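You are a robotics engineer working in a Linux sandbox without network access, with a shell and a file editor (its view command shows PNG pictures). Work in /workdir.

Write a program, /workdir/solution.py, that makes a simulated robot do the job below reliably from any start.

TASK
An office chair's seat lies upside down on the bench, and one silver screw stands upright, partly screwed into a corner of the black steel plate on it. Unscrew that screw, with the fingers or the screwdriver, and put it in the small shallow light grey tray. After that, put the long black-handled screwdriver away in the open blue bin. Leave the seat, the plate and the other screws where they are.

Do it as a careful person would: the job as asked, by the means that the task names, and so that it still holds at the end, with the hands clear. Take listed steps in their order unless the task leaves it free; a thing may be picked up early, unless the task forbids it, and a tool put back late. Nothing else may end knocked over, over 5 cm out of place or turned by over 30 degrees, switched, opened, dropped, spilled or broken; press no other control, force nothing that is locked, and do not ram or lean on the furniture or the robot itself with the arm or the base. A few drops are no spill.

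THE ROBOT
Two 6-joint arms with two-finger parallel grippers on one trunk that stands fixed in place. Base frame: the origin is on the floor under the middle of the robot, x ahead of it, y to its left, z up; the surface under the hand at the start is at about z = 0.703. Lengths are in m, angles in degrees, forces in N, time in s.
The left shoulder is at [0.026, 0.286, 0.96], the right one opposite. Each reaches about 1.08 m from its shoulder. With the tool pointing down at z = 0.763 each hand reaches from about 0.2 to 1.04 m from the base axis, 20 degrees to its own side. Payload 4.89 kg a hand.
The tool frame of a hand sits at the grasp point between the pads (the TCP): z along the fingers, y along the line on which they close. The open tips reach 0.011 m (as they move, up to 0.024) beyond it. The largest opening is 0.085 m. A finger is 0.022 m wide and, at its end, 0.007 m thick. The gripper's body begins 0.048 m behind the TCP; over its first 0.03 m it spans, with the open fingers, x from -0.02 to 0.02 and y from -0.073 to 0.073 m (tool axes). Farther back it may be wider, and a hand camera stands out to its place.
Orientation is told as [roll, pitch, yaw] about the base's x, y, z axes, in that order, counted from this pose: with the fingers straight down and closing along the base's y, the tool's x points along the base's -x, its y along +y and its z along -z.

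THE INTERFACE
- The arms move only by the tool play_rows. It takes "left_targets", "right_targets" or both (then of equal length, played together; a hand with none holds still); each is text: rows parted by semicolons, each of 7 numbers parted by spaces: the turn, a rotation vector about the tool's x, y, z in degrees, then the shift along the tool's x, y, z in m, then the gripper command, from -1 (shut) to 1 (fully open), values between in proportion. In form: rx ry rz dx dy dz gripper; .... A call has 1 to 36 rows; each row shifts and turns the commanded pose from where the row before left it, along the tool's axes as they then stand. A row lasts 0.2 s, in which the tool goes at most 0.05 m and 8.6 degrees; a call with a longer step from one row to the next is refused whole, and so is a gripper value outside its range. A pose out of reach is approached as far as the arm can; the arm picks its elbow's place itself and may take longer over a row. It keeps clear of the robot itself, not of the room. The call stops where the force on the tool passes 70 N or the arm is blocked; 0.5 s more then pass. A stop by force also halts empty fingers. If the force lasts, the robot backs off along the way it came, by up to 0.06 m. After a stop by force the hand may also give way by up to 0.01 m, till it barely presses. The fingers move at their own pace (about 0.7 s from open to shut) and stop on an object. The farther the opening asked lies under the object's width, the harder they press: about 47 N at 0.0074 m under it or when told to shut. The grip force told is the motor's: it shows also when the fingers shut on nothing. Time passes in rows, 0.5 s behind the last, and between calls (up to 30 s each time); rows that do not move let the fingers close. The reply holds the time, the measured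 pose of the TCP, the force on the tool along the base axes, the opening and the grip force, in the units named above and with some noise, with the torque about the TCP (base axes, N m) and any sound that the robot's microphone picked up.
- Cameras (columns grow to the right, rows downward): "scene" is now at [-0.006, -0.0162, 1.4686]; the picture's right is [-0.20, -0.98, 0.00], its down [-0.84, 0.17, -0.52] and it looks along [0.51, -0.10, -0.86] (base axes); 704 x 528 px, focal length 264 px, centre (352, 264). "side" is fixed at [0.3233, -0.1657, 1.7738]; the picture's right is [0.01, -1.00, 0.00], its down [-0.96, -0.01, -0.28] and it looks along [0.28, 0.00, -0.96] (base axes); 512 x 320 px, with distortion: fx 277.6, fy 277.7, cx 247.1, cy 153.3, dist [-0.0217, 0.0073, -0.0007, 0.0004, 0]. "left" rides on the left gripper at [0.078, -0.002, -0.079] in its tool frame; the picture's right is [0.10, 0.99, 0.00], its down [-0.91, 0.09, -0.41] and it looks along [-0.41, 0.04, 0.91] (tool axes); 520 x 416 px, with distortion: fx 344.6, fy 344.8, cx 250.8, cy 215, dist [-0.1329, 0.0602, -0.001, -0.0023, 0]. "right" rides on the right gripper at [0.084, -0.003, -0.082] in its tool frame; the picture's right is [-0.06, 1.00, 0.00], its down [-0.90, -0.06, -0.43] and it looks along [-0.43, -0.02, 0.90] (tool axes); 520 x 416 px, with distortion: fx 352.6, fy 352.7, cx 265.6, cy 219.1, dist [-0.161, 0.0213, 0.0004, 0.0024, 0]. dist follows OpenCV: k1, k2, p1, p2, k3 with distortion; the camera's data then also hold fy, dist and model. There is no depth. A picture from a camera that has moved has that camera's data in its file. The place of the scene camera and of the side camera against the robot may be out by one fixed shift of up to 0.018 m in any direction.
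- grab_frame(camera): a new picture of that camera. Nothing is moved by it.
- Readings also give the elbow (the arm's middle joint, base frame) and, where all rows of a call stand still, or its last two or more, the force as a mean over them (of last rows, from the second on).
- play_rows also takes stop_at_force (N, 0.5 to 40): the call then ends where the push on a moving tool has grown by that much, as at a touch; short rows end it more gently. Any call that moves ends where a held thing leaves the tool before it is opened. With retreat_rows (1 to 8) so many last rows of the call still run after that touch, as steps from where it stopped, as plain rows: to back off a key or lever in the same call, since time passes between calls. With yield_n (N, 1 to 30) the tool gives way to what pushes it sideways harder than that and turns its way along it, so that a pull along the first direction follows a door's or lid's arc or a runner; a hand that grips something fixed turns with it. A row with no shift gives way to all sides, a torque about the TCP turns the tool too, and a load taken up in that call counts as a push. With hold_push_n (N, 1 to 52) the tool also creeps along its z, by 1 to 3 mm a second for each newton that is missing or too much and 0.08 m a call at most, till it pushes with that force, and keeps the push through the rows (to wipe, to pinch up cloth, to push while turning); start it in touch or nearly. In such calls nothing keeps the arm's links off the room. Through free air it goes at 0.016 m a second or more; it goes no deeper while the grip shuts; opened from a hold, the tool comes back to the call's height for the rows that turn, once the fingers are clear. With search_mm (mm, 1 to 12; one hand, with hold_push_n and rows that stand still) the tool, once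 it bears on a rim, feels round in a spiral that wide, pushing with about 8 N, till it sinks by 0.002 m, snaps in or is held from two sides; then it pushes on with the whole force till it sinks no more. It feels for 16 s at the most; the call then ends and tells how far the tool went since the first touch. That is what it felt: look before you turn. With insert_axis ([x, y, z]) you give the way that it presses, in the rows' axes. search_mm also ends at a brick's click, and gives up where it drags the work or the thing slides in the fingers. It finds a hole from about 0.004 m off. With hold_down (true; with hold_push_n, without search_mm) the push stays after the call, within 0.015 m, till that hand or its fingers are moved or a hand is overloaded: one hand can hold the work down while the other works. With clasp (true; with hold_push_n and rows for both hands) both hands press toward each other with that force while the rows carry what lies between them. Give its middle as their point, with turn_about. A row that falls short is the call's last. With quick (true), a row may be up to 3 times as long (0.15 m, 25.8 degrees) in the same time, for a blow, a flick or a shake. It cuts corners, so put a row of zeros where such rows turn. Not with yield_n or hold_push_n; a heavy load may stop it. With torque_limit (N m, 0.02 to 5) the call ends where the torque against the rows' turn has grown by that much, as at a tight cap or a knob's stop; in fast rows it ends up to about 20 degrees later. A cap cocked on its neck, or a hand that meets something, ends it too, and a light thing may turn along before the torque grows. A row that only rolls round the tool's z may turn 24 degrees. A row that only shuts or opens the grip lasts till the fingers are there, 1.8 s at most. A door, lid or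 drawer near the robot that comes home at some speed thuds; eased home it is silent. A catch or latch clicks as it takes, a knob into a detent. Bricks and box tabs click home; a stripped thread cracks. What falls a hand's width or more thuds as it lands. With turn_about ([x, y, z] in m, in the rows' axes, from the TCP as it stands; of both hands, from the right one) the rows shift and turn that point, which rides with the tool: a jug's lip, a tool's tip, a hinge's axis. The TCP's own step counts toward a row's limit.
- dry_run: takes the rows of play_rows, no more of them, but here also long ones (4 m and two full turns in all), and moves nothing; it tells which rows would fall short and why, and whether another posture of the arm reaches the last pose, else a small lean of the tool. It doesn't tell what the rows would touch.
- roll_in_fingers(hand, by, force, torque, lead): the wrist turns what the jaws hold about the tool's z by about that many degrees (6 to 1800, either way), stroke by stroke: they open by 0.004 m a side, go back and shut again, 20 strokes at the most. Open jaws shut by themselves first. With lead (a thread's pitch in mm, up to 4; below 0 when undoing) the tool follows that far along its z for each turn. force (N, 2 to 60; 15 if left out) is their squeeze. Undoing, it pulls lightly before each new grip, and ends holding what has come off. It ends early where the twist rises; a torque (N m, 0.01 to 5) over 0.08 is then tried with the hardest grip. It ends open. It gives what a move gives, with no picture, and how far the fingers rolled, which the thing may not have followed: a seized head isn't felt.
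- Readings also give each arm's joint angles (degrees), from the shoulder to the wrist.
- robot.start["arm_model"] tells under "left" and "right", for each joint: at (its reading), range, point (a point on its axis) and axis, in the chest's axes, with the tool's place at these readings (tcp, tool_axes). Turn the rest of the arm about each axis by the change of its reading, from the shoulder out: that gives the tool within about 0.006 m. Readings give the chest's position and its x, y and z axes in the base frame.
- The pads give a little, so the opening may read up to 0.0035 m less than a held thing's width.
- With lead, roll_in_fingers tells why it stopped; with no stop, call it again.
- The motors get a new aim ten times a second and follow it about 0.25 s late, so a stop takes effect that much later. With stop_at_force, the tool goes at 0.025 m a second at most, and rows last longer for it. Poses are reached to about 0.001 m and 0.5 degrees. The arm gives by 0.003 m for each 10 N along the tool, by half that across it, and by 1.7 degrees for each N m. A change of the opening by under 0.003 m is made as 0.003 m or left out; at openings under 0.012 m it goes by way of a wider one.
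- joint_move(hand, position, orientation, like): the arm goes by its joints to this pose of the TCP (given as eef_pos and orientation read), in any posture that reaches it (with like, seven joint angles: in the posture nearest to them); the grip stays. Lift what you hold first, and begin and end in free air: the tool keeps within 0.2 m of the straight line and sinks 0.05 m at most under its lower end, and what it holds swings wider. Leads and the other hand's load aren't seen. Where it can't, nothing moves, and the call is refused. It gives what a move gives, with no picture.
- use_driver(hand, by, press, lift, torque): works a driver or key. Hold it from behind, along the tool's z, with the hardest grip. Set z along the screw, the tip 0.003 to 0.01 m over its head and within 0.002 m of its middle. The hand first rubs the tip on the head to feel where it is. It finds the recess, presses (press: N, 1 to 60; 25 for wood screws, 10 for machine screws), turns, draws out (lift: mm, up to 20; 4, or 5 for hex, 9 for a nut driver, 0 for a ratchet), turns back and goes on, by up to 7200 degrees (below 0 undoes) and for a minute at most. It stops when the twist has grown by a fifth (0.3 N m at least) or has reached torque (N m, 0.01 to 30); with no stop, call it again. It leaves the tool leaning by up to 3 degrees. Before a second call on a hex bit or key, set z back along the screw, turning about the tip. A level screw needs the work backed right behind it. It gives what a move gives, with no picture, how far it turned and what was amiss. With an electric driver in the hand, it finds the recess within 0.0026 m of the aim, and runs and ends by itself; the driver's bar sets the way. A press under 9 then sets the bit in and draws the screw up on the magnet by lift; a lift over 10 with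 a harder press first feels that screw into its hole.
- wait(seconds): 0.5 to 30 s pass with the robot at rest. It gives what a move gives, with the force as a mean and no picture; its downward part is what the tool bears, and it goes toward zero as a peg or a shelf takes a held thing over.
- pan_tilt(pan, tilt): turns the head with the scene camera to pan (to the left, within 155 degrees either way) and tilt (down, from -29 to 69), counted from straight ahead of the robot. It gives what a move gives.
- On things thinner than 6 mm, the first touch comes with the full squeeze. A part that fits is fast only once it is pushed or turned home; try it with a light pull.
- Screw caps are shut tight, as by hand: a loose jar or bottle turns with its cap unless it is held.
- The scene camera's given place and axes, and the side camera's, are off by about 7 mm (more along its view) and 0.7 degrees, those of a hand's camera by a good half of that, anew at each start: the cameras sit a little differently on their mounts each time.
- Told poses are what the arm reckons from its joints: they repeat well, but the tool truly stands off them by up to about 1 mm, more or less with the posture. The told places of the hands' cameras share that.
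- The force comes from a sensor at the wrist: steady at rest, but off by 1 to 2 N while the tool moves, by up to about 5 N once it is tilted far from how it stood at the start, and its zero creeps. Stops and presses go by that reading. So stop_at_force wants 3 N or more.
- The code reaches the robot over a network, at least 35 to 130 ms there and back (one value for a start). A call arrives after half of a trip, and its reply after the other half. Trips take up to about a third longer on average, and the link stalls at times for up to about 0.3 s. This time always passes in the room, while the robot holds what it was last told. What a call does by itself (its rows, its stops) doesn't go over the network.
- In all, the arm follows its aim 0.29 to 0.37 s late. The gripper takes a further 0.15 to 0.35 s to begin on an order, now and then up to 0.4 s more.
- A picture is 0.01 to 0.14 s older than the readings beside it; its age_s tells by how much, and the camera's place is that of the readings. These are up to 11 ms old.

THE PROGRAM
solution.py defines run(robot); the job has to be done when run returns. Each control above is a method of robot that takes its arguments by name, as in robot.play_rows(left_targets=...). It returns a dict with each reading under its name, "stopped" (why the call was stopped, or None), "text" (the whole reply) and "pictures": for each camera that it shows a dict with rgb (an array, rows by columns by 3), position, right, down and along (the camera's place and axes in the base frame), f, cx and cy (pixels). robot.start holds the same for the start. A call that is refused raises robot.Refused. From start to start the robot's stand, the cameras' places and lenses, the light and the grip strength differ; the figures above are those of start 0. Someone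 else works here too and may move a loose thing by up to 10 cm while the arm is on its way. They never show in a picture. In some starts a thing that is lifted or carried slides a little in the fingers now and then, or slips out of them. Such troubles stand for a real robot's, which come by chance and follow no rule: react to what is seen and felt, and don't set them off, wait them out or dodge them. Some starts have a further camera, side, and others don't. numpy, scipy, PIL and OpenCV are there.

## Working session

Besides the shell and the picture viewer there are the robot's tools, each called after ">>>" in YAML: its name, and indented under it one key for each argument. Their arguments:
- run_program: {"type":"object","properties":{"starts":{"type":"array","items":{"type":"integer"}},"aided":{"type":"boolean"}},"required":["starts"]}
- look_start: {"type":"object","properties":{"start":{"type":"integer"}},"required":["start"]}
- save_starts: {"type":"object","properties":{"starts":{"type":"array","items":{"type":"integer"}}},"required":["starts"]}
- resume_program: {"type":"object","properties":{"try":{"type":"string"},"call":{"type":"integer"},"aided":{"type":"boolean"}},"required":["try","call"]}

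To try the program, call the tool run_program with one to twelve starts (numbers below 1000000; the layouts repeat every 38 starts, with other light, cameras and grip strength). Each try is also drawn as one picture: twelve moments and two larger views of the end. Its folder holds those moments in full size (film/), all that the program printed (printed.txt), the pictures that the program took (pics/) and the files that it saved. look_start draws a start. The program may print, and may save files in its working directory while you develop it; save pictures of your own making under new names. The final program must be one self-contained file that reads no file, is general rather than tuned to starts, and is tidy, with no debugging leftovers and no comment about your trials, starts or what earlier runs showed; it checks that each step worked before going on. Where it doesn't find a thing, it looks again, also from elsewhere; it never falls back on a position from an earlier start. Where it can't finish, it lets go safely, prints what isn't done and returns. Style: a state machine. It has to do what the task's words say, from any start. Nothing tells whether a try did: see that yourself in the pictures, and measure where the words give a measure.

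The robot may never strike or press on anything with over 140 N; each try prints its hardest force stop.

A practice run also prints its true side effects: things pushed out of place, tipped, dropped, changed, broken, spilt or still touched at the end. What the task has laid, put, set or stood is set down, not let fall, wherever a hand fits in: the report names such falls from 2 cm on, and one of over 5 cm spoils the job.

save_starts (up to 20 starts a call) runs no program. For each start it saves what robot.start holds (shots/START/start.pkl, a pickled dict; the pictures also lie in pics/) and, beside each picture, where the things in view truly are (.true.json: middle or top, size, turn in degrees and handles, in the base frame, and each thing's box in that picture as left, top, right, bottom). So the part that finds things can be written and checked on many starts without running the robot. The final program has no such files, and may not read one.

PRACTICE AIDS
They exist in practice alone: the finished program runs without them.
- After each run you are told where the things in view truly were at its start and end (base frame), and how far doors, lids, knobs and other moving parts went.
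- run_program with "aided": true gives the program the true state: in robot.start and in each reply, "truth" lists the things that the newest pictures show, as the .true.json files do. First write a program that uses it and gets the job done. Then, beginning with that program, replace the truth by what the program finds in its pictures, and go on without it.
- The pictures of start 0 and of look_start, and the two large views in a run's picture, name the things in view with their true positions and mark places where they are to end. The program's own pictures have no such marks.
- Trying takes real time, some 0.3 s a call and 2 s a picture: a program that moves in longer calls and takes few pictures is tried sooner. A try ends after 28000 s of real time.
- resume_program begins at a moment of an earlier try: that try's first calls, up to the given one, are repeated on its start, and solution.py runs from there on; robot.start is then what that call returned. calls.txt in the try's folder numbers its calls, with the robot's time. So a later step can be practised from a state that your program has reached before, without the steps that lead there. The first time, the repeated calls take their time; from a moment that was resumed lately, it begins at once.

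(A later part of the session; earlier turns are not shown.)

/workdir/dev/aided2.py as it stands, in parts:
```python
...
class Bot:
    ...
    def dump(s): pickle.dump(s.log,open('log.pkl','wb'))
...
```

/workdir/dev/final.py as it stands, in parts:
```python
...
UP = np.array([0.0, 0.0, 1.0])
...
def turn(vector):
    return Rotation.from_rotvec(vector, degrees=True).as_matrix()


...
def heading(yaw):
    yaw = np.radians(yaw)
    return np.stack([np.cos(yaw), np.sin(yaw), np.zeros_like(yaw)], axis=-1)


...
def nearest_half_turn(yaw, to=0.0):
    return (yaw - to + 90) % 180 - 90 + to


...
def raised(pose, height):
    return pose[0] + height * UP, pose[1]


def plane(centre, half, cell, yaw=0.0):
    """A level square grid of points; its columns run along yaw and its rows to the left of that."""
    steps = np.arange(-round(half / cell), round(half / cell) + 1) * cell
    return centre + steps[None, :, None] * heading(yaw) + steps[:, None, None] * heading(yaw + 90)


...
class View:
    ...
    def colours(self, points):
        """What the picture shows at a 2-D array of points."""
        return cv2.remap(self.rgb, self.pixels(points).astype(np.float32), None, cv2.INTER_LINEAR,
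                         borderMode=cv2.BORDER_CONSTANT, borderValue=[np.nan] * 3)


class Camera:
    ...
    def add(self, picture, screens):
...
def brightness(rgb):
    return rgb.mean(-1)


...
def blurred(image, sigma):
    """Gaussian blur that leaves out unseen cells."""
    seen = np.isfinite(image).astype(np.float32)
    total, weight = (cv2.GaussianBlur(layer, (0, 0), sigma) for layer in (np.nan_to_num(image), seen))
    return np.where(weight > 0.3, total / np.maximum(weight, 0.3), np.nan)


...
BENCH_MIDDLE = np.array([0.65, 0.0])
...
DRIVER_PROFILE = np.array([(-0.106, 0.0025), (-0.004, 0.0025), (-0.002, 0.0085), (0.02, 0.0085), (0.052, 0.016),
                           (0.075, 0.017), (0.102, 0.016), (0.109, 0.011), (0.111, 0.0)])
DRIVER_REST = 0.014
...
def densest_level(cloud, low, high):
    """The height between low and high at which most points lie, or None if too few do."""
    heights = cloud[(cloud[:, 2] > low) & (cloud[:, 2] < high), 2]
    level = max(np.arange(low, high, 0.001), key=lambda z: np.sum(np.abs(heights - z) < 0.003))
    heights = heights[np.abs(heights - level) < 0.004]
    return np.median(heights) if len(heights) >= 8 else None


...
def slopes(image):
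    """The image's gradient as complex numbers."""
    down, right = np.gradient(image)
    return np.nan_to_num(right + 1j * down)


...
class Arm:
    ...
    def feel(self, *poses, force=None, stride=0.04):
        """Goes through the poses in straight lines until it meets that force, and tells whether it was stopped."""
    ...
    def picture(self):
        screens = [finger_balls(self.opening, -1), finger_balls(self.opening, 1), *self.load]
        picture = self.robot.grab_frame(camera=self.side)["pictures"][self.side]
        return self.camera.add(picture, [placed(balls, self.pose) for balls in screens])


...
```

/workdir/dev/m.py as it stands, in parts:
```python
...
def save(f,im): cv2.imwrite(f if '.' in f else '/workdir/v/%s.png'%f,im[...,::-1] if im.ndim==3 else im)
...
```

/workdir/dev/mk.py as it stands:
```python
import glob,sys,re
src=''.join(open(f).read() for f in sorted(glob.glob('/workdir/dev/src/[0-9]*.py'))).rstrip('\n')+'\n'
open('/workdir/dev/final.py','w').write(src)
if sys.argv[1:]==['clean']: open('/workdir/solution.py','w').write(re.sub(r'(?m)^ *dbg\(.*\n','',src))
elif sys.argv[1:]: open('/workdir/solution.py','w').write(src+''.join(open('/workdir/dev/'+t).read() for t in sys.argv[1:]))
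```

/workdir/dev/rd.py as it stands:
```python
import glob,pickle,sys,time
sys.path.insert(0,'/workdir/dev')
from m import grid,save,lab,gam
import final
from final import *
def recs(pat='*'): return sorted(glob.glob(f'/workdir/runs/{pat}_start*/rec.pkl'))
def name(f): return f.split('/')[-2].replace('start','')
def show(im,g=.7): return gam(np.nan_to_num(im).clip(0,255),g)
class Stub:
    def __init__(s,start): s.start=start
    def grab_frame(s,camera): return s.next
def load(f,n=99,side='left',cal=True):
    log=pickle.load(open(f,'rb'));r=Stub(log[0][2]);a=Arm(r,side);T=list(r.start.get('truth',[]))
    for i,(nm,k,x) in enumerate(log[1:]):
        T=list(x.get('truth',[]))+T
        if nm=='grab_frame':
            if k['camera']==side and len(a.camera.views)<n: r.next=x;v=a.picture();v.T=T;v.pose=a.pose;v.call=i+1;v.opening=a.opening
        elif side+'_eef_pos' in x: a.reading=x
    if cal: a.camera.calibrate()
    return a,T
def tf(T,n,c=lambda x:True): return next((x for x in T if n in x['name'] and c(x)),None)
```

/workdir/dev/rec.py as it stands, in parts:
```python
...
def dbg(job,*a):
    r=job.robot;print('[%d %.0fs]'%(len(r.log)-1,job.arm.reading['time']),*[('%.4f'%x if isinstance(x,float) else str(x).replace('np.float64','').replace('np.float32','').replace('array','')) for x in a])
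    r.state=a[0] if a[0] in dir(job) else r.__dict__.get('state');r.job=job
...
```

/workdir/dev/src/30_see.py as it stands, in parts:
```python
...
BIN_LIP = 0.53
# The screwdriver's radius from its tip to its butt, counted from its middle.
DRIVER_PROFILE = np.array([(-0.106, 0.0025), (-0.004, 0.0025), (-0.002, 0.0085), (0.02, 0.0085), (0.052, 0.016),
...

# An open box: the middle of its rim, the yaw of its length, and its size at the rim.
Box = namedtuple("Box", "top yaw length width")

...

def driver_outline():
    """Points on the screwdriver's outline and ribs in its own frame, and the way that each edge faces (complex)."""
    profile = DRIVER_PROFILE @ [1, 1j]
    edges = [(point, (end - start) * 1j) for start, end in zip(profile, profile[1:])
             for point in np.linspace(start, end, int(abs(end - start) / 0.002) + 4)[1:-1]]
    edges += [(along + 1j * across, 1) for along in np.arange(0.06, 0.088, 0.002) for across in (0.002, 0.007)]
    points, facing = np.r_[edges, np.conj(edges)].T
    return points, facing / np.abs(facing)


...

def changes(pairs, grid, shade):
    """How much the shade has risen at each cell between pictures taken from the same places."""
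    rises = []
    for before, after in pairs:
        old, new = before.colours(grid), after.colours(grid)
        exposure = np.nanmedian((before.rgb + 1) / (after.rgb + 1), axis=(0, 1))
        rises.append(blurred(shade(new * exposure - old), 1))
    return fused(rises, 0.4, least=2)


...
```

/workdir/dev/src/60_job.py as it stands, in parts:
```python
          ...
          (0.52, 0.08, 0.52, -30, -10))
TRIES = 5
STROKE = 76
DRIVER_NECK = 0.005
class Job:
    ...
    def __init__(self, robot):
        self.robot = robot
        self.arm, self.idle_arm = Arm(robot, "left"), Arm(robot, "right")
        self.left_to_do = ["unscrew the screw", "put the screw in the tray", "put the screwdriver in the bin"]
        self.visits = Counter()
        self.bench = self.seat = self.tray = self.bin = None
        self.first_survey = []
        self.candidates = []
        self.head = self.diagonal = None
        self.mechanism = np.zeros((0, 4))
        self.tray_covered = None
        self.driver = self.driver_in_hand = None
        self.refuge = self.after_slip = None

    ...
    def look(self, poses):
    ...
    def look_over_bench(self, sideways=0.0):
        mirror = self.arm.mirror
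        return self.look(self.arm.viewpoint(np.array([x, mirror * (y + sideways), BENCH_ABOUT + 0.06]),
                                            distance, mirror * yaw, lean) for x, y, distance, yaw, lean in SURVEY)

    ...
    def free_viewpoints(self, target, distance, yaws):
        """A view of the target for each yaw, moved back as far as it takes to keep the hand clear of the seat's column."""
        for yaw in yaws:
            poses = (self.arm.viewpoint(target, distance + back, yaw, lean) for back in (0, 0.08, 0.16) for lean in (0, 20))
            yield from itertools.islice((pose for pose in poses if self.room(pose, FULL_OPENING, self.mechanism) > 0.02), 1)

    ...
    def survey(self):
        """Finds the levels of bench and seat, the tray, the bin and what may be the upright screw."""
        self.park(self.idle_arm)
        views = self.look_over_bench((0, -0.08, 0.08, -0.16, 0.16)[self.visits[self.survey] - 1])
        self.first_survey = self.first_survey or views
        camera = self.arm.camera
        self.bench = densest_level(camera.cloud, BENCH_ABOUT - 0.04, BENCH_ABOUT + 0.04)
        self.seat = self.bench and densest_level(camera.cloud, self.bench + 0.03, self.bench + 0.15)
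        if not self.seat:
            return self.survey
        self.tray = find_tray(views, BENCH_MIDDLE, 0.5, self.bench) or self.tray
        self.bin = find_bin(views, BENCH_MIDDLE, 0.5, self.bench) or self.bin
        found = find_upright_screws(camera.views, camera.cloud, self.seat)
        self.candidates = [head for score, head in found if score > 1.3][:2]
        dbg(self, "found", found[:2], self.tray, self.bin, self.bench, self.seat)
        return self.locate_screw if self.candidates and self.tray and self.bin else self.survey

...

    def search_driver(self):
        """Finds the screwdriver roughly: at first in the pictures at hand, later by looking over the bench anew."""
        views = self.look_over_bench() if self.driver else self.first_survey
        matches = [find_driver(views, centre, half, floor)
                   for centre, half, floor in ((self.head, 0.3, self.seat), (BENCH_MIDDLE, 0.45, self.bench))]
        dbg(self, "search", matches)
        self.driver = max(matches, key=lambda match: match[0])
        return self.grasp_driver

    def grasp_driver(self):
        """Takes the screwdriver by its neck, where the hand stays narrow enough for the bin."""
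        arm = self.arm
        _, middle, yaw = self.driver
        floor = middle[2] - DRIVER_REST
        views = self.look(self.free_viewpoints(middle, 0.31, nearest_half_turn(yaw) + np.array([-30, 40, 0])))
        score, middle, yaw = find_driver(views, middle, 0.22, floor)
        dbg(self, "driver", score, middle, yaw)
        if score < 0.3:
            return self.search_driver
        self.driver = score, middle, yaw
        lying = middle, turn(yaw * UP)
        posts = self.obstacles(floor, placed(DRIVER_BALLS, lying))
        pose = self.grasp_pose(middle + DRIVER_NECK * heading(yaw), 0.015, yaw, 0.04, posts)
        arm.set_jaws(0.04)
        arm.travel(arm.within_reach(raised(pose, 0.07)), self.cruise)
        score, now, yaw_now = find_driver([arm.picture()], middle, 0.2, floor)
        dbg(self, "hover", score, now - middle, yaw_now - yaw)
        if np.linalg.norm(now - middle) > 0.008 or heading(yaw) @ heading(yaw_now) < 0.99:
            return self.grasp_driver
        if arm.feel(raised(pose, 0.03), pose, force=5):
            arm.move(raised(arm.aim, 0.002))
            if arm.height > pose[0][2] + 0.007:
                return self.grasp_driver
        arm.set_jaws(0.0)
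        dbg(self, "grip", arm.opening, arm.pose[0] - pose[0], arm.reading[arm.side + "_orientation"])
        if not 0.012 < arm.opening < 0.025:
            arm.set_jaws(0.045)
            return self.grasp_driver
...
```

View /workdir/v/a.png

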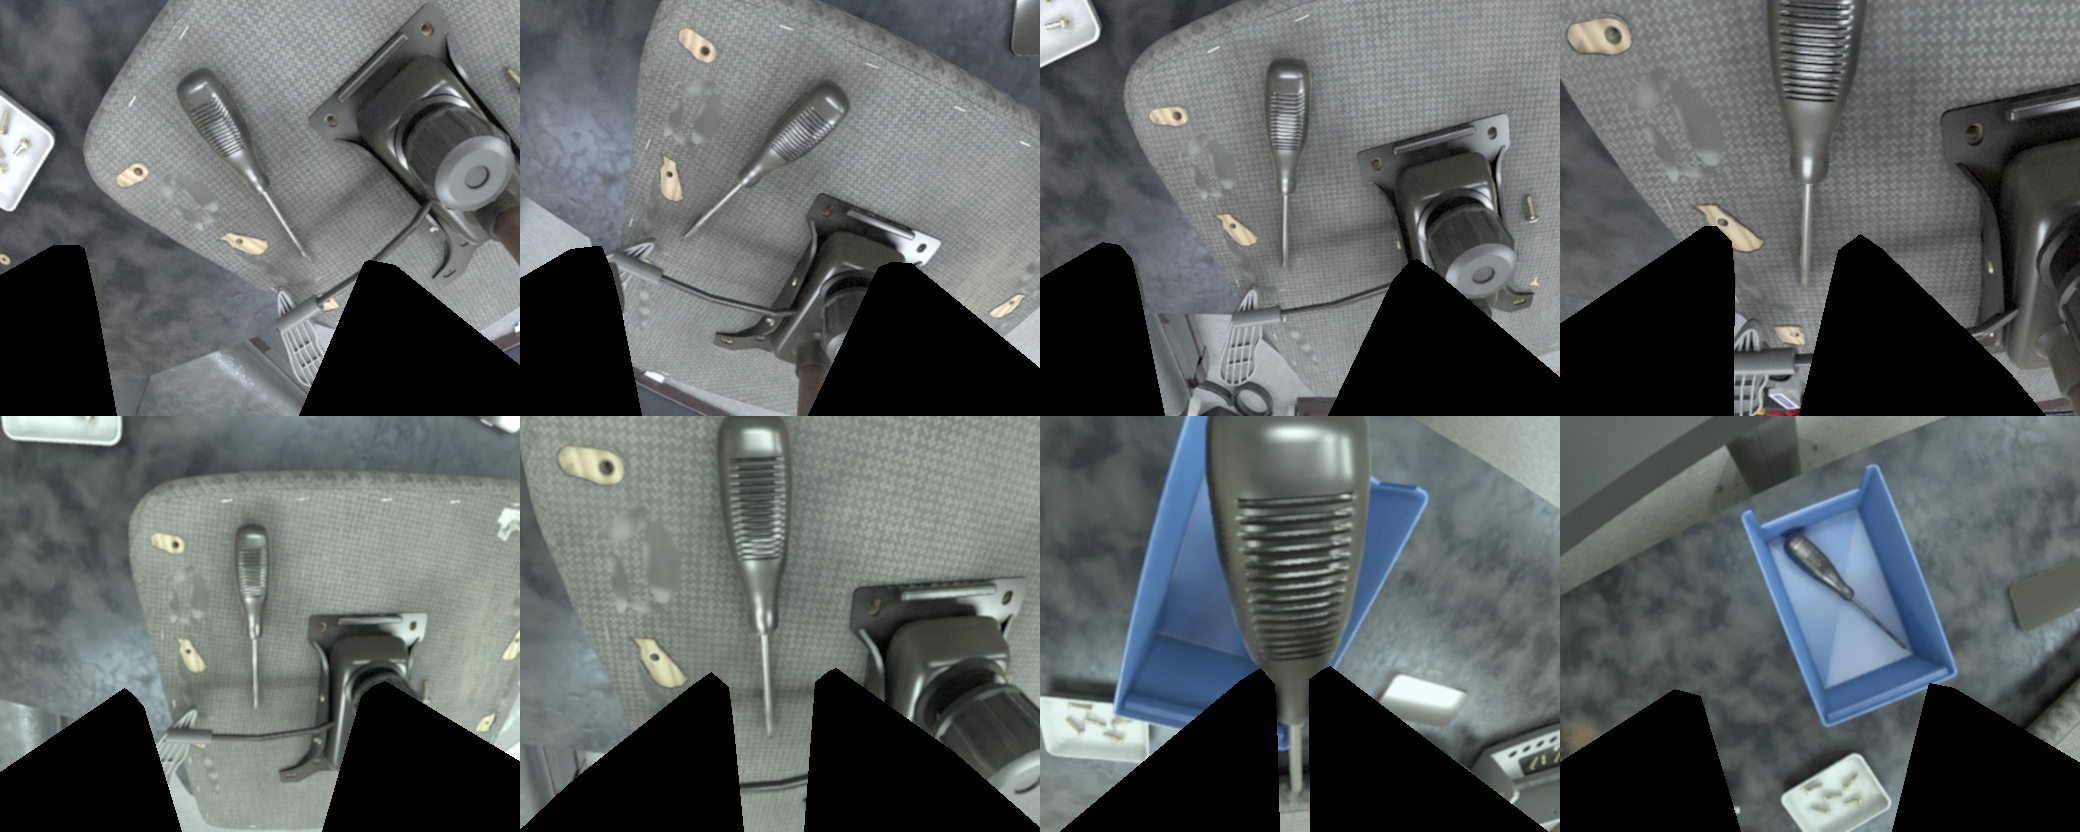

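```bash
cd /workdir; grep -h -E "MOVED|HEARD|HINDERED|SLIPPED|second" runs/01[01]*/out.txt | grep -v "MOVED long" | head; grep -h -E "touch" runs/011*/out.txt | cut -c1-70 | paste - - ; grep -h -E " new |in bin" runs/011*/out.txt | paste - - ; cd dev; cat cache.py; nproc
```

```text
[94 170s] touch -0.0027 [-0.2, -24.9, 56.5]	[121 225s] first touch -0.0007
[94 174s] touch -0.0038 [0.1, -25.0, 61.2]	[121 230s] first touch 0.0003
[94 179s] touch 0.0007 [0.1, -25.1, 76.9]	[121 236s] first touch 0.0005
[94 169s] touch -0.0017 [-0.1, -24.9, -43.1]	[121 224s] first touch 0.0001
[106 196s] touch -0.0013 [0.0, -25.0, 78.3]	[133 252s] first touch 0.0001
[94 167s] touch -0.0015 [0.1, -24.9, -42.9]	[121 220s] first touch 0.0005
[94 165s] touch -0.0009 [0.2, -25.1, 69.2]	[121 219s] first touch -0.0003
[94 167s] touch -0.0003 [0.4, -25.0, 65.2]	[121 223s] first touch 0.0008
[94 162s] touch -0.0038 [0.1, -24.8, -29.3]	[121 214s] first touch -0.0010
[100 175s] touch 0.0008 [0.0, -25.2, -20.6]	[94 162s] touch -0.0007 [0.4, -24.9, -51.0]
[121 216s] first touch 0.0015	[94 183s] touch -0.0005 [0.0, -25.1, 61.1]
[131 256s] first touch 0.0001	
[99 180s] new 242 1166	[130 241s] in bin 0.0031
[99 184s] new 237 1147	[130 247s] in bin 0.0031
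[99 189s] new 241 1252	[130 252s] in bin 0.0030
[99 178s] new 247 1165	[130 241s] in bin 0.0030
[111 206s] new 285 1377	[142 268s] in bin 0.0032
[99 175s] new 247 1289	[130 236s] in bin 0.0032
[99 175s] new 202 1019	[130 234s] in bin 0.0029
[99 177s] new 287 1271	[130 239s] in bin 0.0031
[99 170s] new 146 948	[130 229s] in bin 0.0032
[105 184s] new 254 1306	[99 170s] new 187 1269
[130 232s] in bin 0.0033	[99 194s] new 242 1159
[140 272s] in bin 0.0027	
from rd import *
D={}
for f in recs('009'): D[name(f)]=load(f)
2
```

```bash
cd /workdir/dev; cat > mkdrv.py <<'E'
from rd import *
import re,os
out={}
for f in recs('009')+recs('01[01]'):
    a,T=load(f);V=a.camera.views
    if '009' in f: sv,cl,hv=V[:7],V[12:15],[]
    else:
        txt=open(f.replace('rec.pkl','out.txt')).read()
        c=int(re.search(r'\[(\d+) \d+s\] driver ',txt).group(1))
        k=[v.call for v in V].index(c);sv,cl,hv=V[:8],V[k-2:k+1],V[k+1:k+2]
    d=tf(cl[-1].T,'screwdriver')
    bench=densest_level(a.camera.cloud,.66,.74);seat=densest_level(a.camera.cloud,bench+.03,bench+.15)
    for v in sv+cl+hv: v.T=v.descriptors=v.sights=None;v.rgb=v.rgb.astype('f2')
    a.camera.views=[];a.camera.matches=[]
    out[name(f)]=dict(sv=sv,cl=cl,hv=hv,d=d,bench=bench,seat=seat)
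pickle.dump(out,open('drv.pkl','wb'));print(d)
E
time python mkdrv.py
```

```text
{'name': 'long cross-head screwdriver', 'centre': [0.877, 0.009, 0.792], 'size': [0.034, 0.034, 0.217], 'yaw': -171.0, 'tilt': 88, 'foot_top_z': [0.77, 0.813]}
real	0m52.218s
user	1m21.819s
sys	0m4.799s
```

```bash
cd /workdir/dev; cat > nd.py <<'E'
from final import *
def driver_edges(W):
    P=DRIVER_PROFILE@[1,1j]
    lines=list(zip(P,P[1:],W[:8]))
    lines+=[(x,x+.009j,W[8]/7) for x in np.linspace(.06,.086,7)]
    lines+=[(-.1+.01j,-.01+.01j,W[9]),(.02+.017j,.1+.026j,W[10]),(-.03+.005j,-.03+.02j,W[11]),(.07+.022j,.07+.035j,W[11])]
    edges=[]
    for start,end,w in lines:
        n=int(abs(end-start)/.002)+2
        edges+=[(p,-((end-start)/abs(end-start))**2*w/n) for p in np.linspace(start,end,n+2)[1:-1]]
    points,facing=np.r_[edges,np.conj(edges)].T
    return points,facing/2/sum(W[:9])
def find_driver2(views, centre, reach, floor,W,th=.12):
    cell = 0.001
    grid = plane(np.r_[centre[:2], floor + DRIVER_REST], reach+.12, cell)
    field, count = 0, 0
    for view in views:
        light = blurred(np.sqrt(brightness(view.colours(grid))), 0.8)
        edges = slopes(light)
        field, count = field + edges ** 2 / (np.abs(edges) ** 2 + th ** 2), count + np.isfinite(light)
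    field = field / np.maximum(count, min(len(views), 2))
    field = np.dstack([field.real, field.imag]).astype(np.float32)
    points, facing = driver_edges(W)
    coarse = cv2.GaussianBlur(field, (0, 0), 1.5)[::3, ::3]
    fine = cv2.GaussianBlur(field, (0, 0), 0.7)
    def sweep(yaw):
        spin = np.exp(1j * np.radians(yaw))
        template, cells = np.zeros((81, 81), complex), np.round(points * spin / (3 * cell)) + 40 + 40j
        np.add.at(template, (cells.imag.astype(int), cells.real.astype(int)), facing * spin ** 2)
        score = sum(cv2.filter2D(coarse[..., k], -1, part) for k, part in enumerate((template.real, template.imag)))
        _, best, _, (column, row) = cv2.minMaxLoc(score[40:-40,40:-40])
        return best, 3 * (column + 1j * row+40+40j), yaw
    def refine(_, place, yaw):
        along, across, yaws = (axis.ravel() for axis in np.mgrid[-9:9.1, -3:3.1:0.5, yaw - 3:yaw + 3.1:0.5])
        spin = np.exp(1j * np.radians(yaws))[:, None]
        places = place + (along + 1j * across)[:, None] * spin
        cells = (places + points * spin / cell).astype(np.complex64)
        seen = cv2.remap(fine, cells.real.copy(), cells.imag.copy(), cv2.INTER_LINEAR) @ [1, -1j]
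        score = (seen * facing * spin ** 2).real.sum(1)
        best = score.argmax()
        return score[best], grid[0, 0] + cell * np.r_[places[best].real, places[best].imag, 0], yaws[best]
    starts = sorted(map(sweep, range(-180, 180, 3)), key=lambda start: -start[0])[:6]
    return max(itertools.starmap(refine, starts), key=lambda match: match[0])
E
cat > t_drv.py <<'E'
from rd import *
from nd import *
D=pickle.load(open('drv.pkl','rb'))
for d in D.values():
    for v in d['sv']+d['cl']+d['hv']: v.rgb=v.rgb.astype('f4')
def err(m,t):
    e=(m[1]-t['centre'])@turn(t['yaw']*UP);return [m[0],e[0]*1e3,e[1]*1e3,(m[2]-t['yaw']+180)%360-180]
def ev(F,verbose=0):
    R=[]
    for n,d in D.items():
        t=d['d'];c=np.array(t['centre'])
        r=err(F(d['sv'],c+[.01,.07,0],.22,d['seat']),t)+[F(d['sv'],BENCH_MIDDLE-[.1,.15],.2,d['bench'])[0]]+err(F(d['cl'],c+[.01,.01,0],.12,d['seat']),t)+[F(d['cl'],c+[.0,.11,0],.07,d['seat'])[0]]
        r+=err(F(d['hv'],c,.03,d['seat']),t)+[F(d['hv'],c+[0,.1,0],.06,d['seat'])[0]] if d['hv'] else [np.nan]*5
        R.append(r)
        if verbose: print(n,'%4d'%t['yaw'],' | '.join('%.2f %5.1f %4.1f %4.1f  (%.2f)'%tuple(r[k:k+5]) for k in (0,5,10)))
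    R=np.array(R)
    for k in (0,5,10): print('  min %.2f med %.2f  err %.1f %.1f %.1f  false max %.2f med %.2f'%(np.nanmin(R[:,k]),np.nanmedian(R[:,k]),*np.nanmax(abs(R[:,k+1:k+4]),0),np.nanmax(R[:,k+4]),np.nanmedian(R[:,k+4])))
if __name__=='__main__':
    W=[1,.3,.6,.7,.4,.4,.2,.4,.8,-1.2,-1.2,-.3]
    ev(lambda *a:find_driver2(*a,W),1)
E
time python t_drv.py
```

```text
009_152  175 0.33  -0.0 -0.5 -1.0  (0.30) | 0.54  -0.9 -0.6  0.0  (0.26) | nan   nan  nan  nan  (nan)
009_153 -176 0.29  -0.2 -2.5 -3.5  (0.29) | 0.52   0.2 -0.2  0.5  (0.28) | nan   nan  nan  nan  (nan)
009_154  176 0.30   2.0 -0.0 -1.0  (0.31) | 0.49   0.1  0.1  0.0  (0.25) | nan   nan  nan  nan  (nan)
009_155  -27 0.33   4.4  1.6  5.0  (0.29) | 0.43   4.8  0.2  0.0  (0.24) | nan   nan  nan  nan  (nan)
009_156    1 0.29   5.1  2.8  3.5  (0.28) | 0.47   4.0  0.9  0.0  (0.26) | nan   nan  nan  nan  (nan)
009_157  -27 0.27   4.0  4.9  5.0  (0.29) | 0.43   3.5  2.0  0.0  (0.21) | nan   nan  nan  nan  (nan)
009_158  170 0.28  36.0  2.3  1.0  (0.32) | 0.52   1.1  0.4  0.0  (0.29) | nan   nan  nan  nan  (nan)
009_159    4 0.31   7.0 -0.4  1.5  (0.32) | 0.51   5.1 -0.5  0.0  (0.28) | nan   nan  nan  nan  (nan)
009_160  -30 0.35   6.5  3.7  3.0  (0.31) | 0.49   2.5  1.3 -0.5  (0.23) | nan   nan  nan  nan  (nan)
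009_161  175 0.28  10.8 -112.5 95.5  (0.28) | 0.50  -0.9 -0.1  0.0  (0.26) | nan   nan  nan  nan  (nan)
009_162 -155 0.25  36.3  1.1 -1.0  (0.33) | 0.44   0.7  1.0 -0.5  (0.28) | nan   nan  nan  nan  (nan)
009_163 -170 0.31   0.5 -2.0 -4.0  (0.29) | 0.54   0.8 -0.3  0.5  (0.27) | nan   nan  nan  nan  (nan)
010_164 -177 0.35   1.0  1.0 -1.0  (0.31) | 0.52   0.1  1.0 -0.5  (0.27) | 0.51  -1.9  0.9 -0.5  (0.30)
010_165 -176 0.28  48.1 -0.9 -1.5  (0.30) | 0.46  -0.1  0.6 -0.5  (0.30) | 0.56   2.0 -0.0 -0.5  (0.34)
011_166 -167 0.35   1.0  1.0 -0.5  (0.31) | 0.51   0.5  1.2  0.0  (0.26) | 0.49  -3.9  0.7  0.0  (0.27)
011_167 -175 0.38   3.0  0.2 -1.0  (0.30) | 0.53   1.2  0.3  0.5  (0.27) | 0.48  -2.0 -0.0  0.5  (0.27)
011_168 -158 0.30   1.8 -0.6 -1.0  (0.33) | 0.43   1.6  0.6  0.5  (0.27) | 0.54   0.8 -2.2  2.0  (0.30)
011_169  -36 0.25   4.2 -0.7  0.0  (0.32) | 0.43   5.4 -0.3  0.0  (0.21) | 0.50   7.0  0.3 -0.5  (0.33)
011_170  172 0.29  -0.0 -1.1 -3.5  (0.31) | 0.53   0.1  0.9  0.0  (0.25) | 0.59   1.0  0.5  0.0  (0.27)
011_171   -5 0.35   5.0  0.0  0.5  (0.27) | 0.46   5.1 -0.4  0.0  (0.26) | 0.50   6.0 -0.3 -1.0  (0.27)
011_172 -175 0.31   2.0  0.5 -0.5  (0.28) | 0.52   0.2  0.1  0.0  (0.28) | 0.56  -2.0 -0.2  0.0  (0.29)
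011_173  -31 0.32   1.5  2.5  3.5  (0.29) | 0.47   4.5  0.3  0.0  (0.26) | 0.54   3.6  0.0  0.0  (0.25)
011_174 -171 0.29  40.4 -1.2 -2.0  (0.35) | 0.44   0.8  0.7  0.5  (0.27) | 0.48  -1.0  1.0  0.5  (0.25)
011_175  170 0.28  37.0  3.3  1.5  (0.29) | 0.42  -0.8 -0.2  1.0  (0.26) | 0.41  -2.0  0.0  0.0  (0.32)
011_176  -16 0.34   4.8 -0.4  0.5  (0.28) | 0.37   5.3 -0.0  0.5  (0.24) | 0.42   6.6 -0.5 -0.5  (0.29)
011_177 -171 0.31   2.0 -1.5 -0.5  (0.32) | 0.42   0.8 -0.3  0.0  (0.29) | 0.49  -4.4 -1.0  0.0  (0.30)
  min 0.25 med 0.31  err 48.1 112.5 95.5  false max 0.35 med 0.30
  min 0.37 med 0.48  err 5.4 2.0 1.0  false max 0.30 med 0.26
  min 0.41 med 0.50  err 7.0 2.2 2.0  false max 0.34 med 0.29
real	1m35.921s
user	1m32.099s
sys	0m8.528s
```

```bash
cd /workdir/dev; cat > nd.py <<'E'
from final import *
def driver_parts(mode):
    P=DRIVER_PROFILE@[1,1j]
    lines=[(-.106+.0025j,-.055+.0025j),(-.055+.0025j,-.004+.0025j),(-.002+.0085j,.02+.0085j),(.02+.0085j,.052+.016j),(.055+.0167j,.1+.0167j),(.102+.016j,.109+.01j),(.110+.009j,.111+0j),(-.003+.003j,-.003+.008j)]
    if mode&1: lines=lines[:-1]
    lines=np.r_[lines,np.conj(lines)]
    points=np.linspace(*lines.T,12).T
    facing=-(np.diff(lines)/abs(np.diff(lines)))**2
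    if mode&2:
        points=np.r_[points,np.linspace([.06+.005j,.06-.005j],[.086+.005j,.086-.005j],12).T];facing=np.r_[facing,[[1],[1]]]
    return points,facing*np.ones(12)
def find_driver2(views, centre, reach, floor,mode=0,th=.12,rest=.012,sig=.7,N=6,eps=.05):
    cell = 0.001
    grid = plane(np.r_[centre[:2], floor + rest], reach+.12, cell)
    field, count = 0, 0
    for view in views:
        light = blurred(np.sqrt(brightness(view.colours(grid))), 0.8)
        edges = slopes(light)
        field, count = field + edges ** 2 / (np.abs(edges) ** 2 + th ** 2), count + np.isfinite(light)
    field = field / np.maximum(count, min(len(views), 2))
    field = np.dstack([field.real, field.imag]).astype(np.float32)
    points, facing = (x.ravel() for x in driver_parts(mode))
    coarse = cv2.GaussianBlur(field, (0, 0), 1.5)[::3, ::3]
    coarse-=cv2.GaussianBlur(coarse,(0,0),3)
    fine = cv2.GaussianBlur(field, (0, 0), sig)
    if mode&4: fine-=cv2.GaussianBlur(field,(0,0),9)
    def sweep(yaw):
        spin = np.exp(1j * np.radians(yaw))
        template, cells = np.zeros((81, 81), complex), np.round(points * spin / (3 * cell)) + 40 + 40j
        np.add.at(template, (cells.imag.astype(int), cells.real.astype(int)), facing * spin ** 2)
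        score = sum(cv2.filter2D(coarse[..., k], -1, part) for k, part in enumerate((template.real, template.imag)))
        _, best, _, (column, row) = cv2.minMaxLoc(score[40:-40,40:-40])
        return best, 3 * (column + 1j * row+40+40j), yaw
    def refine(_, place, yaw):
        along, across, yaws = (axis.ravel() for axis in np.mgrid[-6:6.1, -3:3.1:0.5, yaw - 3:yaw + 3.1:0.5])
        spin = np.exp(1j * np.radians(yaws))[:, None]
        places = place + (along + 1j * across)[:, None] * spin
        cells = (places + points * spin / cell).astype(np.complex64)
        seen = cv2.remap(fine, cells.real.copy(), cells.imag.copy(), cv2.INTER_LINEAR) @ [1, -1j]
        parts = (seen * facing * spin ** 2).real.reshape(len(spin),-1,12).mean(2)
        score=np.exp(np.log(np.maximum(parts,eps)).mean(1))
        best = score.argmax()
        return score[best], grid[0, 0] + cell * np.r_[places[best].real, places[best].imag, 0], yaws[best]
    starts = sorted(map(sweep, range(-180, 180, 3)), key=lambda start: -start[0])[:N]
    return max(itertools.starmap(refine, starts), key=lambda match: match[0])
E
cat > t2.py <<'E'
from t_drv import *
for k in eval(sys.argv[1]):
    print(k);ev(lambda *a:find_driver2(*a,**k),len(sys.argv)>2)
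E
export OMP_NUM_THREADS=1; python t2.py "[dict(mode=0),dict(mode=2),dict(mode=1)]" > o1 & python t2.py "[dict(mode=4),dict(mode=6),dict(mode=3)]" > o2; wait; cat o1 o2
```

```text
{'mode': 0}
  min 0.32 med 0.43  err 12.0 4.7 3.0  false max 0.27 med 0.22
  min 0.40 med 0.51  err 10.0 1.9 1.0  false max 0.32 med 0.21
  min 0.24 med 0.44  err 21.6 1.5 1.5  false max 0.25 med 0.22
{'mode': 2}
  min 0.26 med 0.34  err 12.0 4.4 3.0  false max 0.26 med 0.19
  min 0.32 med 0.40  err 9.3 2.0 1.0  false max 0.28 med 0.18
  min 0.24 med 0.42  err 19.6 1.7 1.0  false max 0.31 med 0.21
{'mode': 1}
  min 0.41 med 0.58  err 12.2 5.7 3.5  false max 0.30 med 0.26
  min 0.54 med 0.70  err 10.0 1.9 1.0  false max 0.45 med 0.25
  min 0.30 med 0.60  err 21.6 1.0 1.5  false max 0.42 med 0.28
{'mode': 4}
  min 0.17 med 0.22  err 12.0 6.0 4.0  false max 0.20 med 0.16
  min 0.26 med 0.33  err 8.2 1.9 0.5  false max 0.17 med 0.15
  min 0.19 med 0.30  err 21.6 1.2 0.5  false max 0.20 med 0.16
{'mode': 6}
  min 0.16 med 0.20  err 8.1 5.9 7.0  false max 0.19 med 0.15
  min 0.24 med 0.31  err 8.2 2.4 0.5  false max 0.16 med 0.14
  min 0.19 med 0.27  err 19.6 1.2 1.0  false max 0.18 med 0.16
{'mode': 3}
  min 0.31 med 0.43  err 12.2 5.7 3.5  false max 0.30 med 0.22
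  min 0.40 med 0.52  err 9.3 2.4 0.5  false max 0.37 med 0.21
  min 0.29 med 0.54  err 27.6 1.6 1.0  false max 0.39 med 0.25
```

```bash
cd /workdir/dev; cat > t3.py <<'E'
from t_drv import *
ims=[]
for key in ('cl','hv'):
  for away in (0,1):
    L=[]
    for n,d in D.items():
        t=d['d']
        if (abs(t['yaw'])<90)!=away: continue
        g=plane(np.r_[t['centre'][:2],d['seat']+.012],.13,.00025,t['yaw'])[400:-400]
        L+=[v.colours(g) for v in d[key]]
    im=show(np.nanmean(L,0)*1.3).copy()
    for p in driver_parts(0)[0].ravel(): cv2.circle(im,(int(round(p.real/.00025))+520,int(round(p.imag/.00025))+120),1,(255,0,0),-1)
    ims.append(im)
save('a',grid(ims,1))
print([round(d['d']['centre'][2]-d['seat'],4) for d in D.values()])
E
python t3.py 2>/dev/null
```

```text
[np.float64(0.0142), np.float64(0.0127), np.float64(0.014), np.float64(0.0132), np.float64(0.013), np.float64(0.0121), np.float64(0.0131), np.float64(0.0125), np.float64(0.0132), np.float64(0.0127), np.float64(0.0128), np.float64(0.0133), np.float64(0.0127), np.float64(0.0135), np.float64(0.0115), np.float64(0.0131), np.float64(0.013), np.float64(0.0131), np.float64(0.0129), np.float64(0.0124), np.float64(0.0129), np.float64(0.0126), np.float64(0.0122), np.float64(0.0141), np.float64(0.0124), np.float64(0.0132)]
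```

View /workdir/v/a.png

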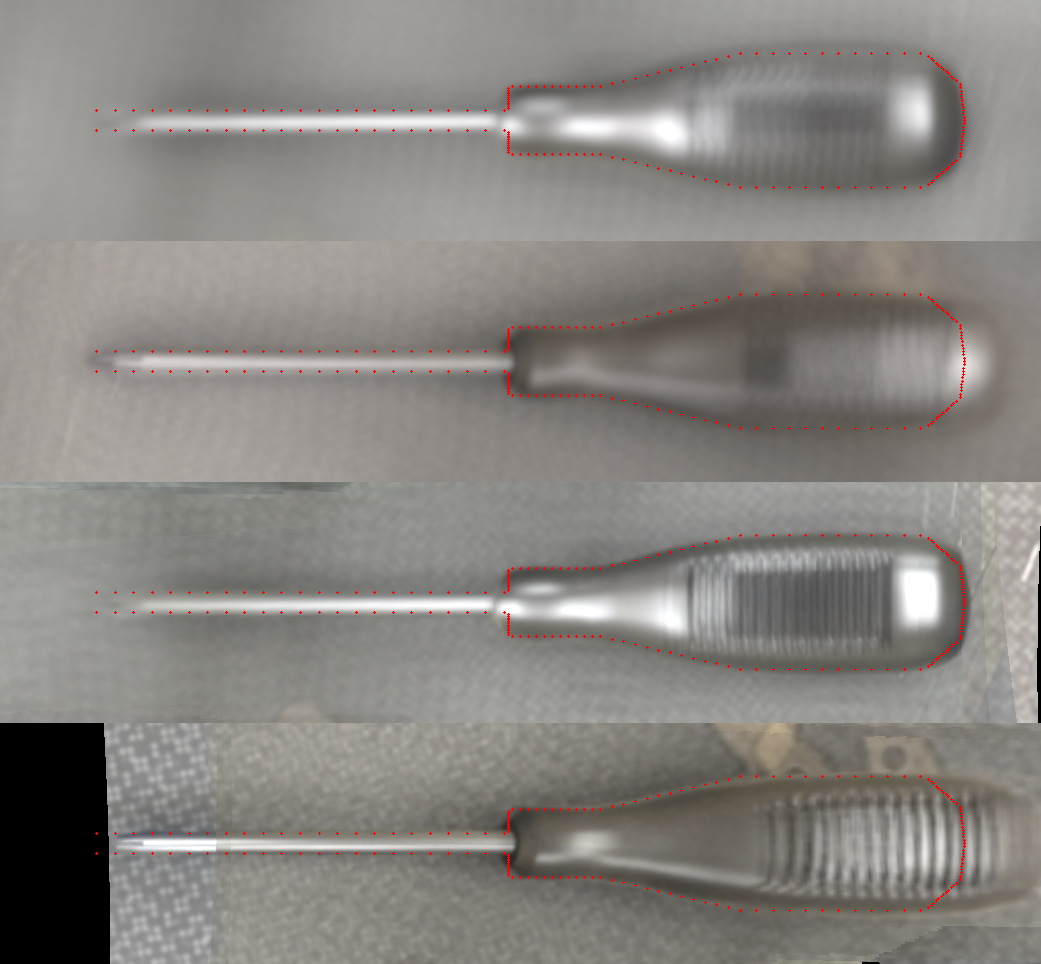

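```bash
cd /workdir/dev; sed -i 's/^    if mode&1: lines=lines\[:-1\]/    if mode\&8: lines=lines[:5]+lines[7:]\n    if mode\&16: lines=lines+lines[-1:]/' nd.py; sed -i 's/c+\[.0,.11,0\],.07/c+[.0,.13,0],.07/; s/c+\[0,.1,0\],.06/c+[0,.12,0],.06/' t_drv.py
export OMP_NUM_THREADS=1; python t2.py "[dict(mode=8,rest=.013)]" v > o1 & python t2.py "[dict(mode=24,rest=.013),dict(mode=8,rest=.013,th=.2)]" > o2; wait; cat o1 o2
```

```text
{'mode': 8, 'rest': 0.013}
009_152  175 0.38  -5.0 -0.7 -1.0  (0.21) | 0.47  -1.9 -0.6  0.0  (0.19) | nan   nan  nan  nan  (nan)
009_153 -176 0.39  -1.0  0.5  0.0  (0.26) | 0.47   1.9  0.1  0.5  (0.20) | nan   nan  nan  nan  (nan)
009_154  176 0.39  -2.8 -2.7 -3.0  (0.23) | 0.52  -0.9 -0.1  0.0  (0.21) | nan   nan  nan  nan  (nan)
009_155  -27 0.39  11.4  2.7  5.0  (0.21) | 0.43   0.8  0.2  0.5  (0.21) | nan   nan  nan  nan  (nan)
009_156    1 0.48   5.1  2.4  2.5  (0.25) | 0.49   4.0  0.4  0.0  (0.21) | nan   nan  nan  nan  (nan)
009_157  -27 0.40  -0.0 -1.0 -1.5  (0.23) | 0.47   3.4  1.3 -0.5  (0.18) | nan   nan  nan  nan  (nan)
009_158  170 0.38   3.6 -2.3 -3.0  (0.20) | 0.52  -0.8 -0.2  0.0  (0.19) | nan   nan  nan  nan  (nan)
009_159    4 0.44   6.0 -1.4  0.0  (0.21) | 0.49  -2.1 -0.3  0.0  (0.18) | nan   nan  nan  nan  (nan)
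009_160  -30 0.38   7.5  4.3  3.0  (0.26) | 0.46  -2.6  1.4 -0.5  (0.19) | nan   nan  nan  nan  (nan)
009_161  175 0.36  -5.7 -2.5 -3.0  (0.24) | 0.46  -2.9  0.2  0.0  (0.21) | nan   nan  nan  nan  (nan)
009_162 -155 0.34   3.1 -1.5 -3.0  (0.24) | 0.46   3.7  1.0 -0.5  (0.26) | nan   nan  nan  nan  (nan)
009_163 -170 0.37  -5.4 -0.9 -1.5  (0.21) | 0.54  -0.2 -0.3  0.5  (0.22) | nan   nan  nan  nan  (nan)
010_164 -177 0.40   1.0  1.1 -1.0  (0.26) | 0.47  -1.9  1.1 -0.5  (0.18) | 0.57  -3.0  1.2 -0.5  (0.20)
010_165 -176 0.41  -2.1 -1.8 -3.5  (0.23) | 0.49  -2.1  0.1 -0.5  (0.20) | 0.53   0.0  0.5 -0.5  (0.33)
011_166 -167 0.37   3.1  0.6 -0.5  (0.25) | 0.46  -1.5  1.2  0.0  (0.19) | 0.46   1.1  0.7  0.0  (0.22)
011_167 -175 0.40  -2.0 -0.5 -1.0  (0.24) | 0.54   0.9  0.6  0.0  (0.18) | 0.53  -1.0 -0.0  0.0  (0.21)
011_168 -158 0.38   4.0 -1.1 -1.5  (0.22) | 0.46   3.8  0.7  0.0  (0.18) | 0.48   4.0 -0.0  0.0  (0.22)
011_169  -36 0.41   4.2 -1.7 -1.0  (0.25) | 0.46   4.4 -0.8  0.0  (0.18) | 0.42   6.2 -0.2  0.0  (0.19)
011_170  172 0.37   6.0 -1.3 -2.5  (0.26) | 0.55  -0.3  0.8  0.0  (0.19) | 0.54  -1.0  0.6 -0.5  (0.24)
011_171   -5 0.51   5.2 -0.5  0.0  (0.23) | 0.47   4.2 -1.1  0.0  (0.18) | 0.46   6.0 -0.5  0.5  (0.22)
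011_172 -175 0.40   3.0  0.5 -0.5  (0.23) | 0.48  -1.1  0.1  0.0  (0.20) | 0.50  -1.0 -0.5  0.0  (0.21)
011_173  -31 0.39   0.5 -0.6  0.0  (0.27) | 0.46   4.3 -0.1  0.0  (0.19) | 0.44   5.0  0.5  0.0  (0.20)
011_174 -171 0.44  -1.1 -1.5 -2.0  (0.21) | 0.45   1.8  0.7  0.5  (0.19) | 0.51  -1.0 -0.0  0.0  (0.17)
011_175  170 0.37   1.0 -0.1 -0.5  (0.24) | 0.44  -2.3 -0.2  1.0  (0.22) | 0.41   0.0  1.1  1.5  (0.31)
011_176  -16 0.45   4.7 -1.1 -0.5  (0.22) | 0.47   4.4 -0.8 -0.5  (0.21) | 0.42   6.6 -0.2  0.0  (0.23)
011_177 -171 0.37   2.6 -2.2 -1.5  (0.22) | 0.46  -1.1 -1.3  0.0  (0.21) | 0.50  -5.0 -0.5 -0.5  (0.24)
  min 0.34 med 0.39  err 11.4 4.3 5.0  false max 0.27 med 0.23
  min 0.43 med 0.47  err 4.4 1.4 1.0  false max 0.26 med 0.19
  min 0.41 med 0.49  err 6.6 1.2 1.5  false max 0.33 med 0.22
{'mode': 24, 'rest': 0.013}
  min 0.18 med 0.29  err 236.5 168.4 179.0  false max 0.32 med 0.24
  min 0.33 med 0.37  err 155.4 99.9 28.5  false max 0.23 med 0.21
  min 0.32 med 0.39  err 6.7 1.4 1.0  false max 0.27 med 0.23
{'mode': 8, 'rest': 0.013, 'th': 0.2}
  min 0.29 med 0.34  err 11.3 4.3 4.5  false max 0.23 med 0.20
  min 0.39 med 0.43  err 4.9 1.4 1.0  false max 0.23 med 0.17
  min 0.37 med 0.44  err 6.6 1.2 2.0  false max 0.29 med 0.20
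```

```bash
cd /workdir/dev; cat > ed.py <<'E'
import re
def sub(f,old,new,n=1):
    p='/workdir/dev/src/'+f;s=open(p).read();assert s.count(old)==n,(s.count(old),old);open(p,'w').write(s.replace(old,new))
def between(f,a,b,new):
    p='/workdir/dev/src/'+f;s=open(p).read();assert s.count(a)==1,(s.count(a),a);i=s.index(a);j=s.index(b,i) if b else len(s);open(p,'w').write(s[:i]+new+s[j:])
E
cat > e.py <<'E'
from ed import *
between('30_see.py',"# The screwdriver's radius","\n# An open box",'''# One side of the screwdriver's outline from its tip to near its butt, counted from its middle.
DRIVER_PROFILE = np.array([(-0.106, 0.0025), (-0.055, 0.0025), (-0.003, 0.0025), (-0.003, 0.0085), (0.02, 0.0085),
                           (0.054, 0.0165), (0.1, 0.0167)])
DRIVER_REST = 0.013
''')
between('30_see.py',"def driver_outline","def changes",'''def edge_field(views, grid):
    """For each cell, the doubled direction of the edge on which the views agree, as two channels."""
    field, count = 0, 0
    for view in views:
        light = blurred(np.sqrt(brightness(view.colours(grid))), 0.8)
        edges = slopes(light)
        field, count = field + edges ** 2 / (np.abs(edges) ** 2 + 0.15 ** 2), count + np.isfinite(light)
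    field = field / np.maximum(count, min(len(views), 2))
    return np.dstack([field.real, field.imag]).astype(np.float32)


def find_driver(views, centre, reach, floor):
    """The best match of the screwdriver's outline on this floor: its score, its middle and the yaw to its butt."""
    cell = 0.001
    grid = plane(np.r_[centre[:2], floor + DRIVER_REST], reach + 0.12, cell)
    field = edge_field(views, grid)
    fine = cv2.GaussianBlur(field, (0, 0), 0.7)
    coarse = cv2.GaussianBlur(field, (0, 0), 1.5)[::3, ::3]
    coarse = coarse - cv2.GaussianBlur(coarse, (0, 0), 3)
    corners = DRIVER_PROFILE @ [[1, 1], [1j, -1j]] / cell
    points = np.linspace(corners[:-1].ravel(), corners[1:].ravel(), 14, axis=1)[:, 1:-1]
    facing = -np.exp(2j * np.angle(np.gradient(points, axis=1)))

    def sweep(yaw):
        spin = np.exp(1j * np.radians(yaw))
        template, cells = np.zeros((81, 81), complex), np.round(points * spin / 3) + 40 + 40j
        np.add.at(template, (cells.imag.astype(int), cells.real.astype(int)), facing * spin ** 2)
        score = cv2.filter2D(coarse[..., 0], -1, template.real) + cv2.filter2D(coarse[..., 1], -1, template.imag)
        _, best, _, (column, row) = cv2.minMaxLoc(score[40:-40, 40:-40])
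        return best, 3 * complex(column + 40, row + 40), yaw

    def refine(_, place, yaw):
        along, across, yaws = (axis.reshape(-1, 1) for axis in np.mgrid[-6:6.1, -3:3.1:0.5, yaw - 3:yaw + 3.1:0.5])
        spin = np.exp(1j * np.radians(yaws))
        places = place + (along + 1j * across) * spin
        cells = (places + points.ravel() * spin).astype(np.complex64)
        seen = cv2.remap(fine, cells.real.copy(), cells.imag.copy(), cv2.INTER_LINEAR) @ [1, -1j]
        stretches = (seen * facing.ravel() * spin ** 2).real.reshape(-1, *points.shape).mean(2)
        # A geometric mean, so that every stretch of the outline has to show.
        score = np.exp(np.log(np.maximum(stretches, 0.05)).mean(1))
        best = score.argmax()
        return score[best], grid[0, 0] + cell * np.r_[places[best].real, places[best].imag, 0], yaws[best, 0]

    rough = sorted(map(sweep, range(-180, 180, 3)), key=lambda match: -match[0])[:10]
    return max(itertools.starmap(refine, rough), key=lambda match: match[0])


''')
between('60_job.py',"    def search_driver","        self.driver = score, middle, yaw\n",'''    def search_driver(self):
        """Collects likely places of the screwdriver: at first from the pictures at hand, later from new ones."""
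        visit = self.visits[self.search_driver]
        views = self.first_survey if visit == 1 else self.look_over_bench(SURVEY_SHIFTS[visit - 2])
        areas = [(self.head, 0.2, self.seat)] + [(BENCH_MIDDLE + [0, y], 0.3, self.bench) for y in (-0.27, 0.27)]
        matches = sorted((find_driver(views, *area) for area in areas), key=lambda match: -match[0])
        dbg(self, "search", matches)
        self.candidates = [(middle, yaw) for _, middle, yaw in matches[:1 if visit == 1 else 3]]
        return self.grasp_driver

    def grasp_driver(self):
        """Confirms a candidate from close by and takes it by its neck, where the hand stays narrow enough for the bin."""
        arm = self.arm
        for middle, yaw in self.candidates:
            floor = middle[2] - DRIVER_REST
            views = self.look(self.free_viewpoints(middle, 0.31, nearest_half_turn(yaw) + np.array([-30, 40, 0])))
            score, middle, yaw = find_driver(views, middle, 0.12, floor)
            dbg(self, "driver", score, middle, yaw)
            if score > 0.29:
                break
        else:
            return self.search_driver
''')
sub('60_job.py',"        self.driver = score, middle, yaw\n","        self.candidates = [(middle, yaw)]\n")
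between('60_job.py',"        score, now, yaw_now = find_driver","        if arm.feel(raised(pose, 0.03), pose",'''        score, now, yaw_now = find_driver([arm.picture()], middle, 0.03, floor)
        dbg(self, "hover", score, now - middle, yaw_now - yaw)
        along, across, _ = np.abs((now - middle) @ lying[1])
        if along > 0.01 or across > 0.005 or heading(yaw) @ heading(yaw_now) < 0.99:
            return self.grasp_driver
''')
sub('60_job.py',"self.look_over_bench((0, -0.08, 0.08, -0.16, 0.16)[","self.look_over_bench(SURVEY_SHIFTS[")
sub('60_job.py',"TRIES = 5\n","SURVEY_SHIFTS = (0, -0.08, 0.08, -0.16, 0.16, -0.04, 0.04)\nTRIES = len(SURVEY_SHIFTS)\n")
sub('60_job.py',"self.driver = self.driver_in_hand = None","self.driver_in_hand = None")
E
python e.py; python mk.py rec.py; cat > t2.py <<'E'
from t_drv import *
ev(final.find_driver)
E
time python t2.py
```

```text
  min 0.33 med 0.37  err 11.4 3.9 5.0  false max 0.29 med 0.22
  min 0.42 med 0.46  err 4.9 1.4 1.0  false max 0.26 med 0.19
  min 0.40 med 0.48  err 7.7 2.0 1.5  false max 0.31 med 0.22
real	1m24.378s
user	1m19.190s
sys	0m5.689s
```

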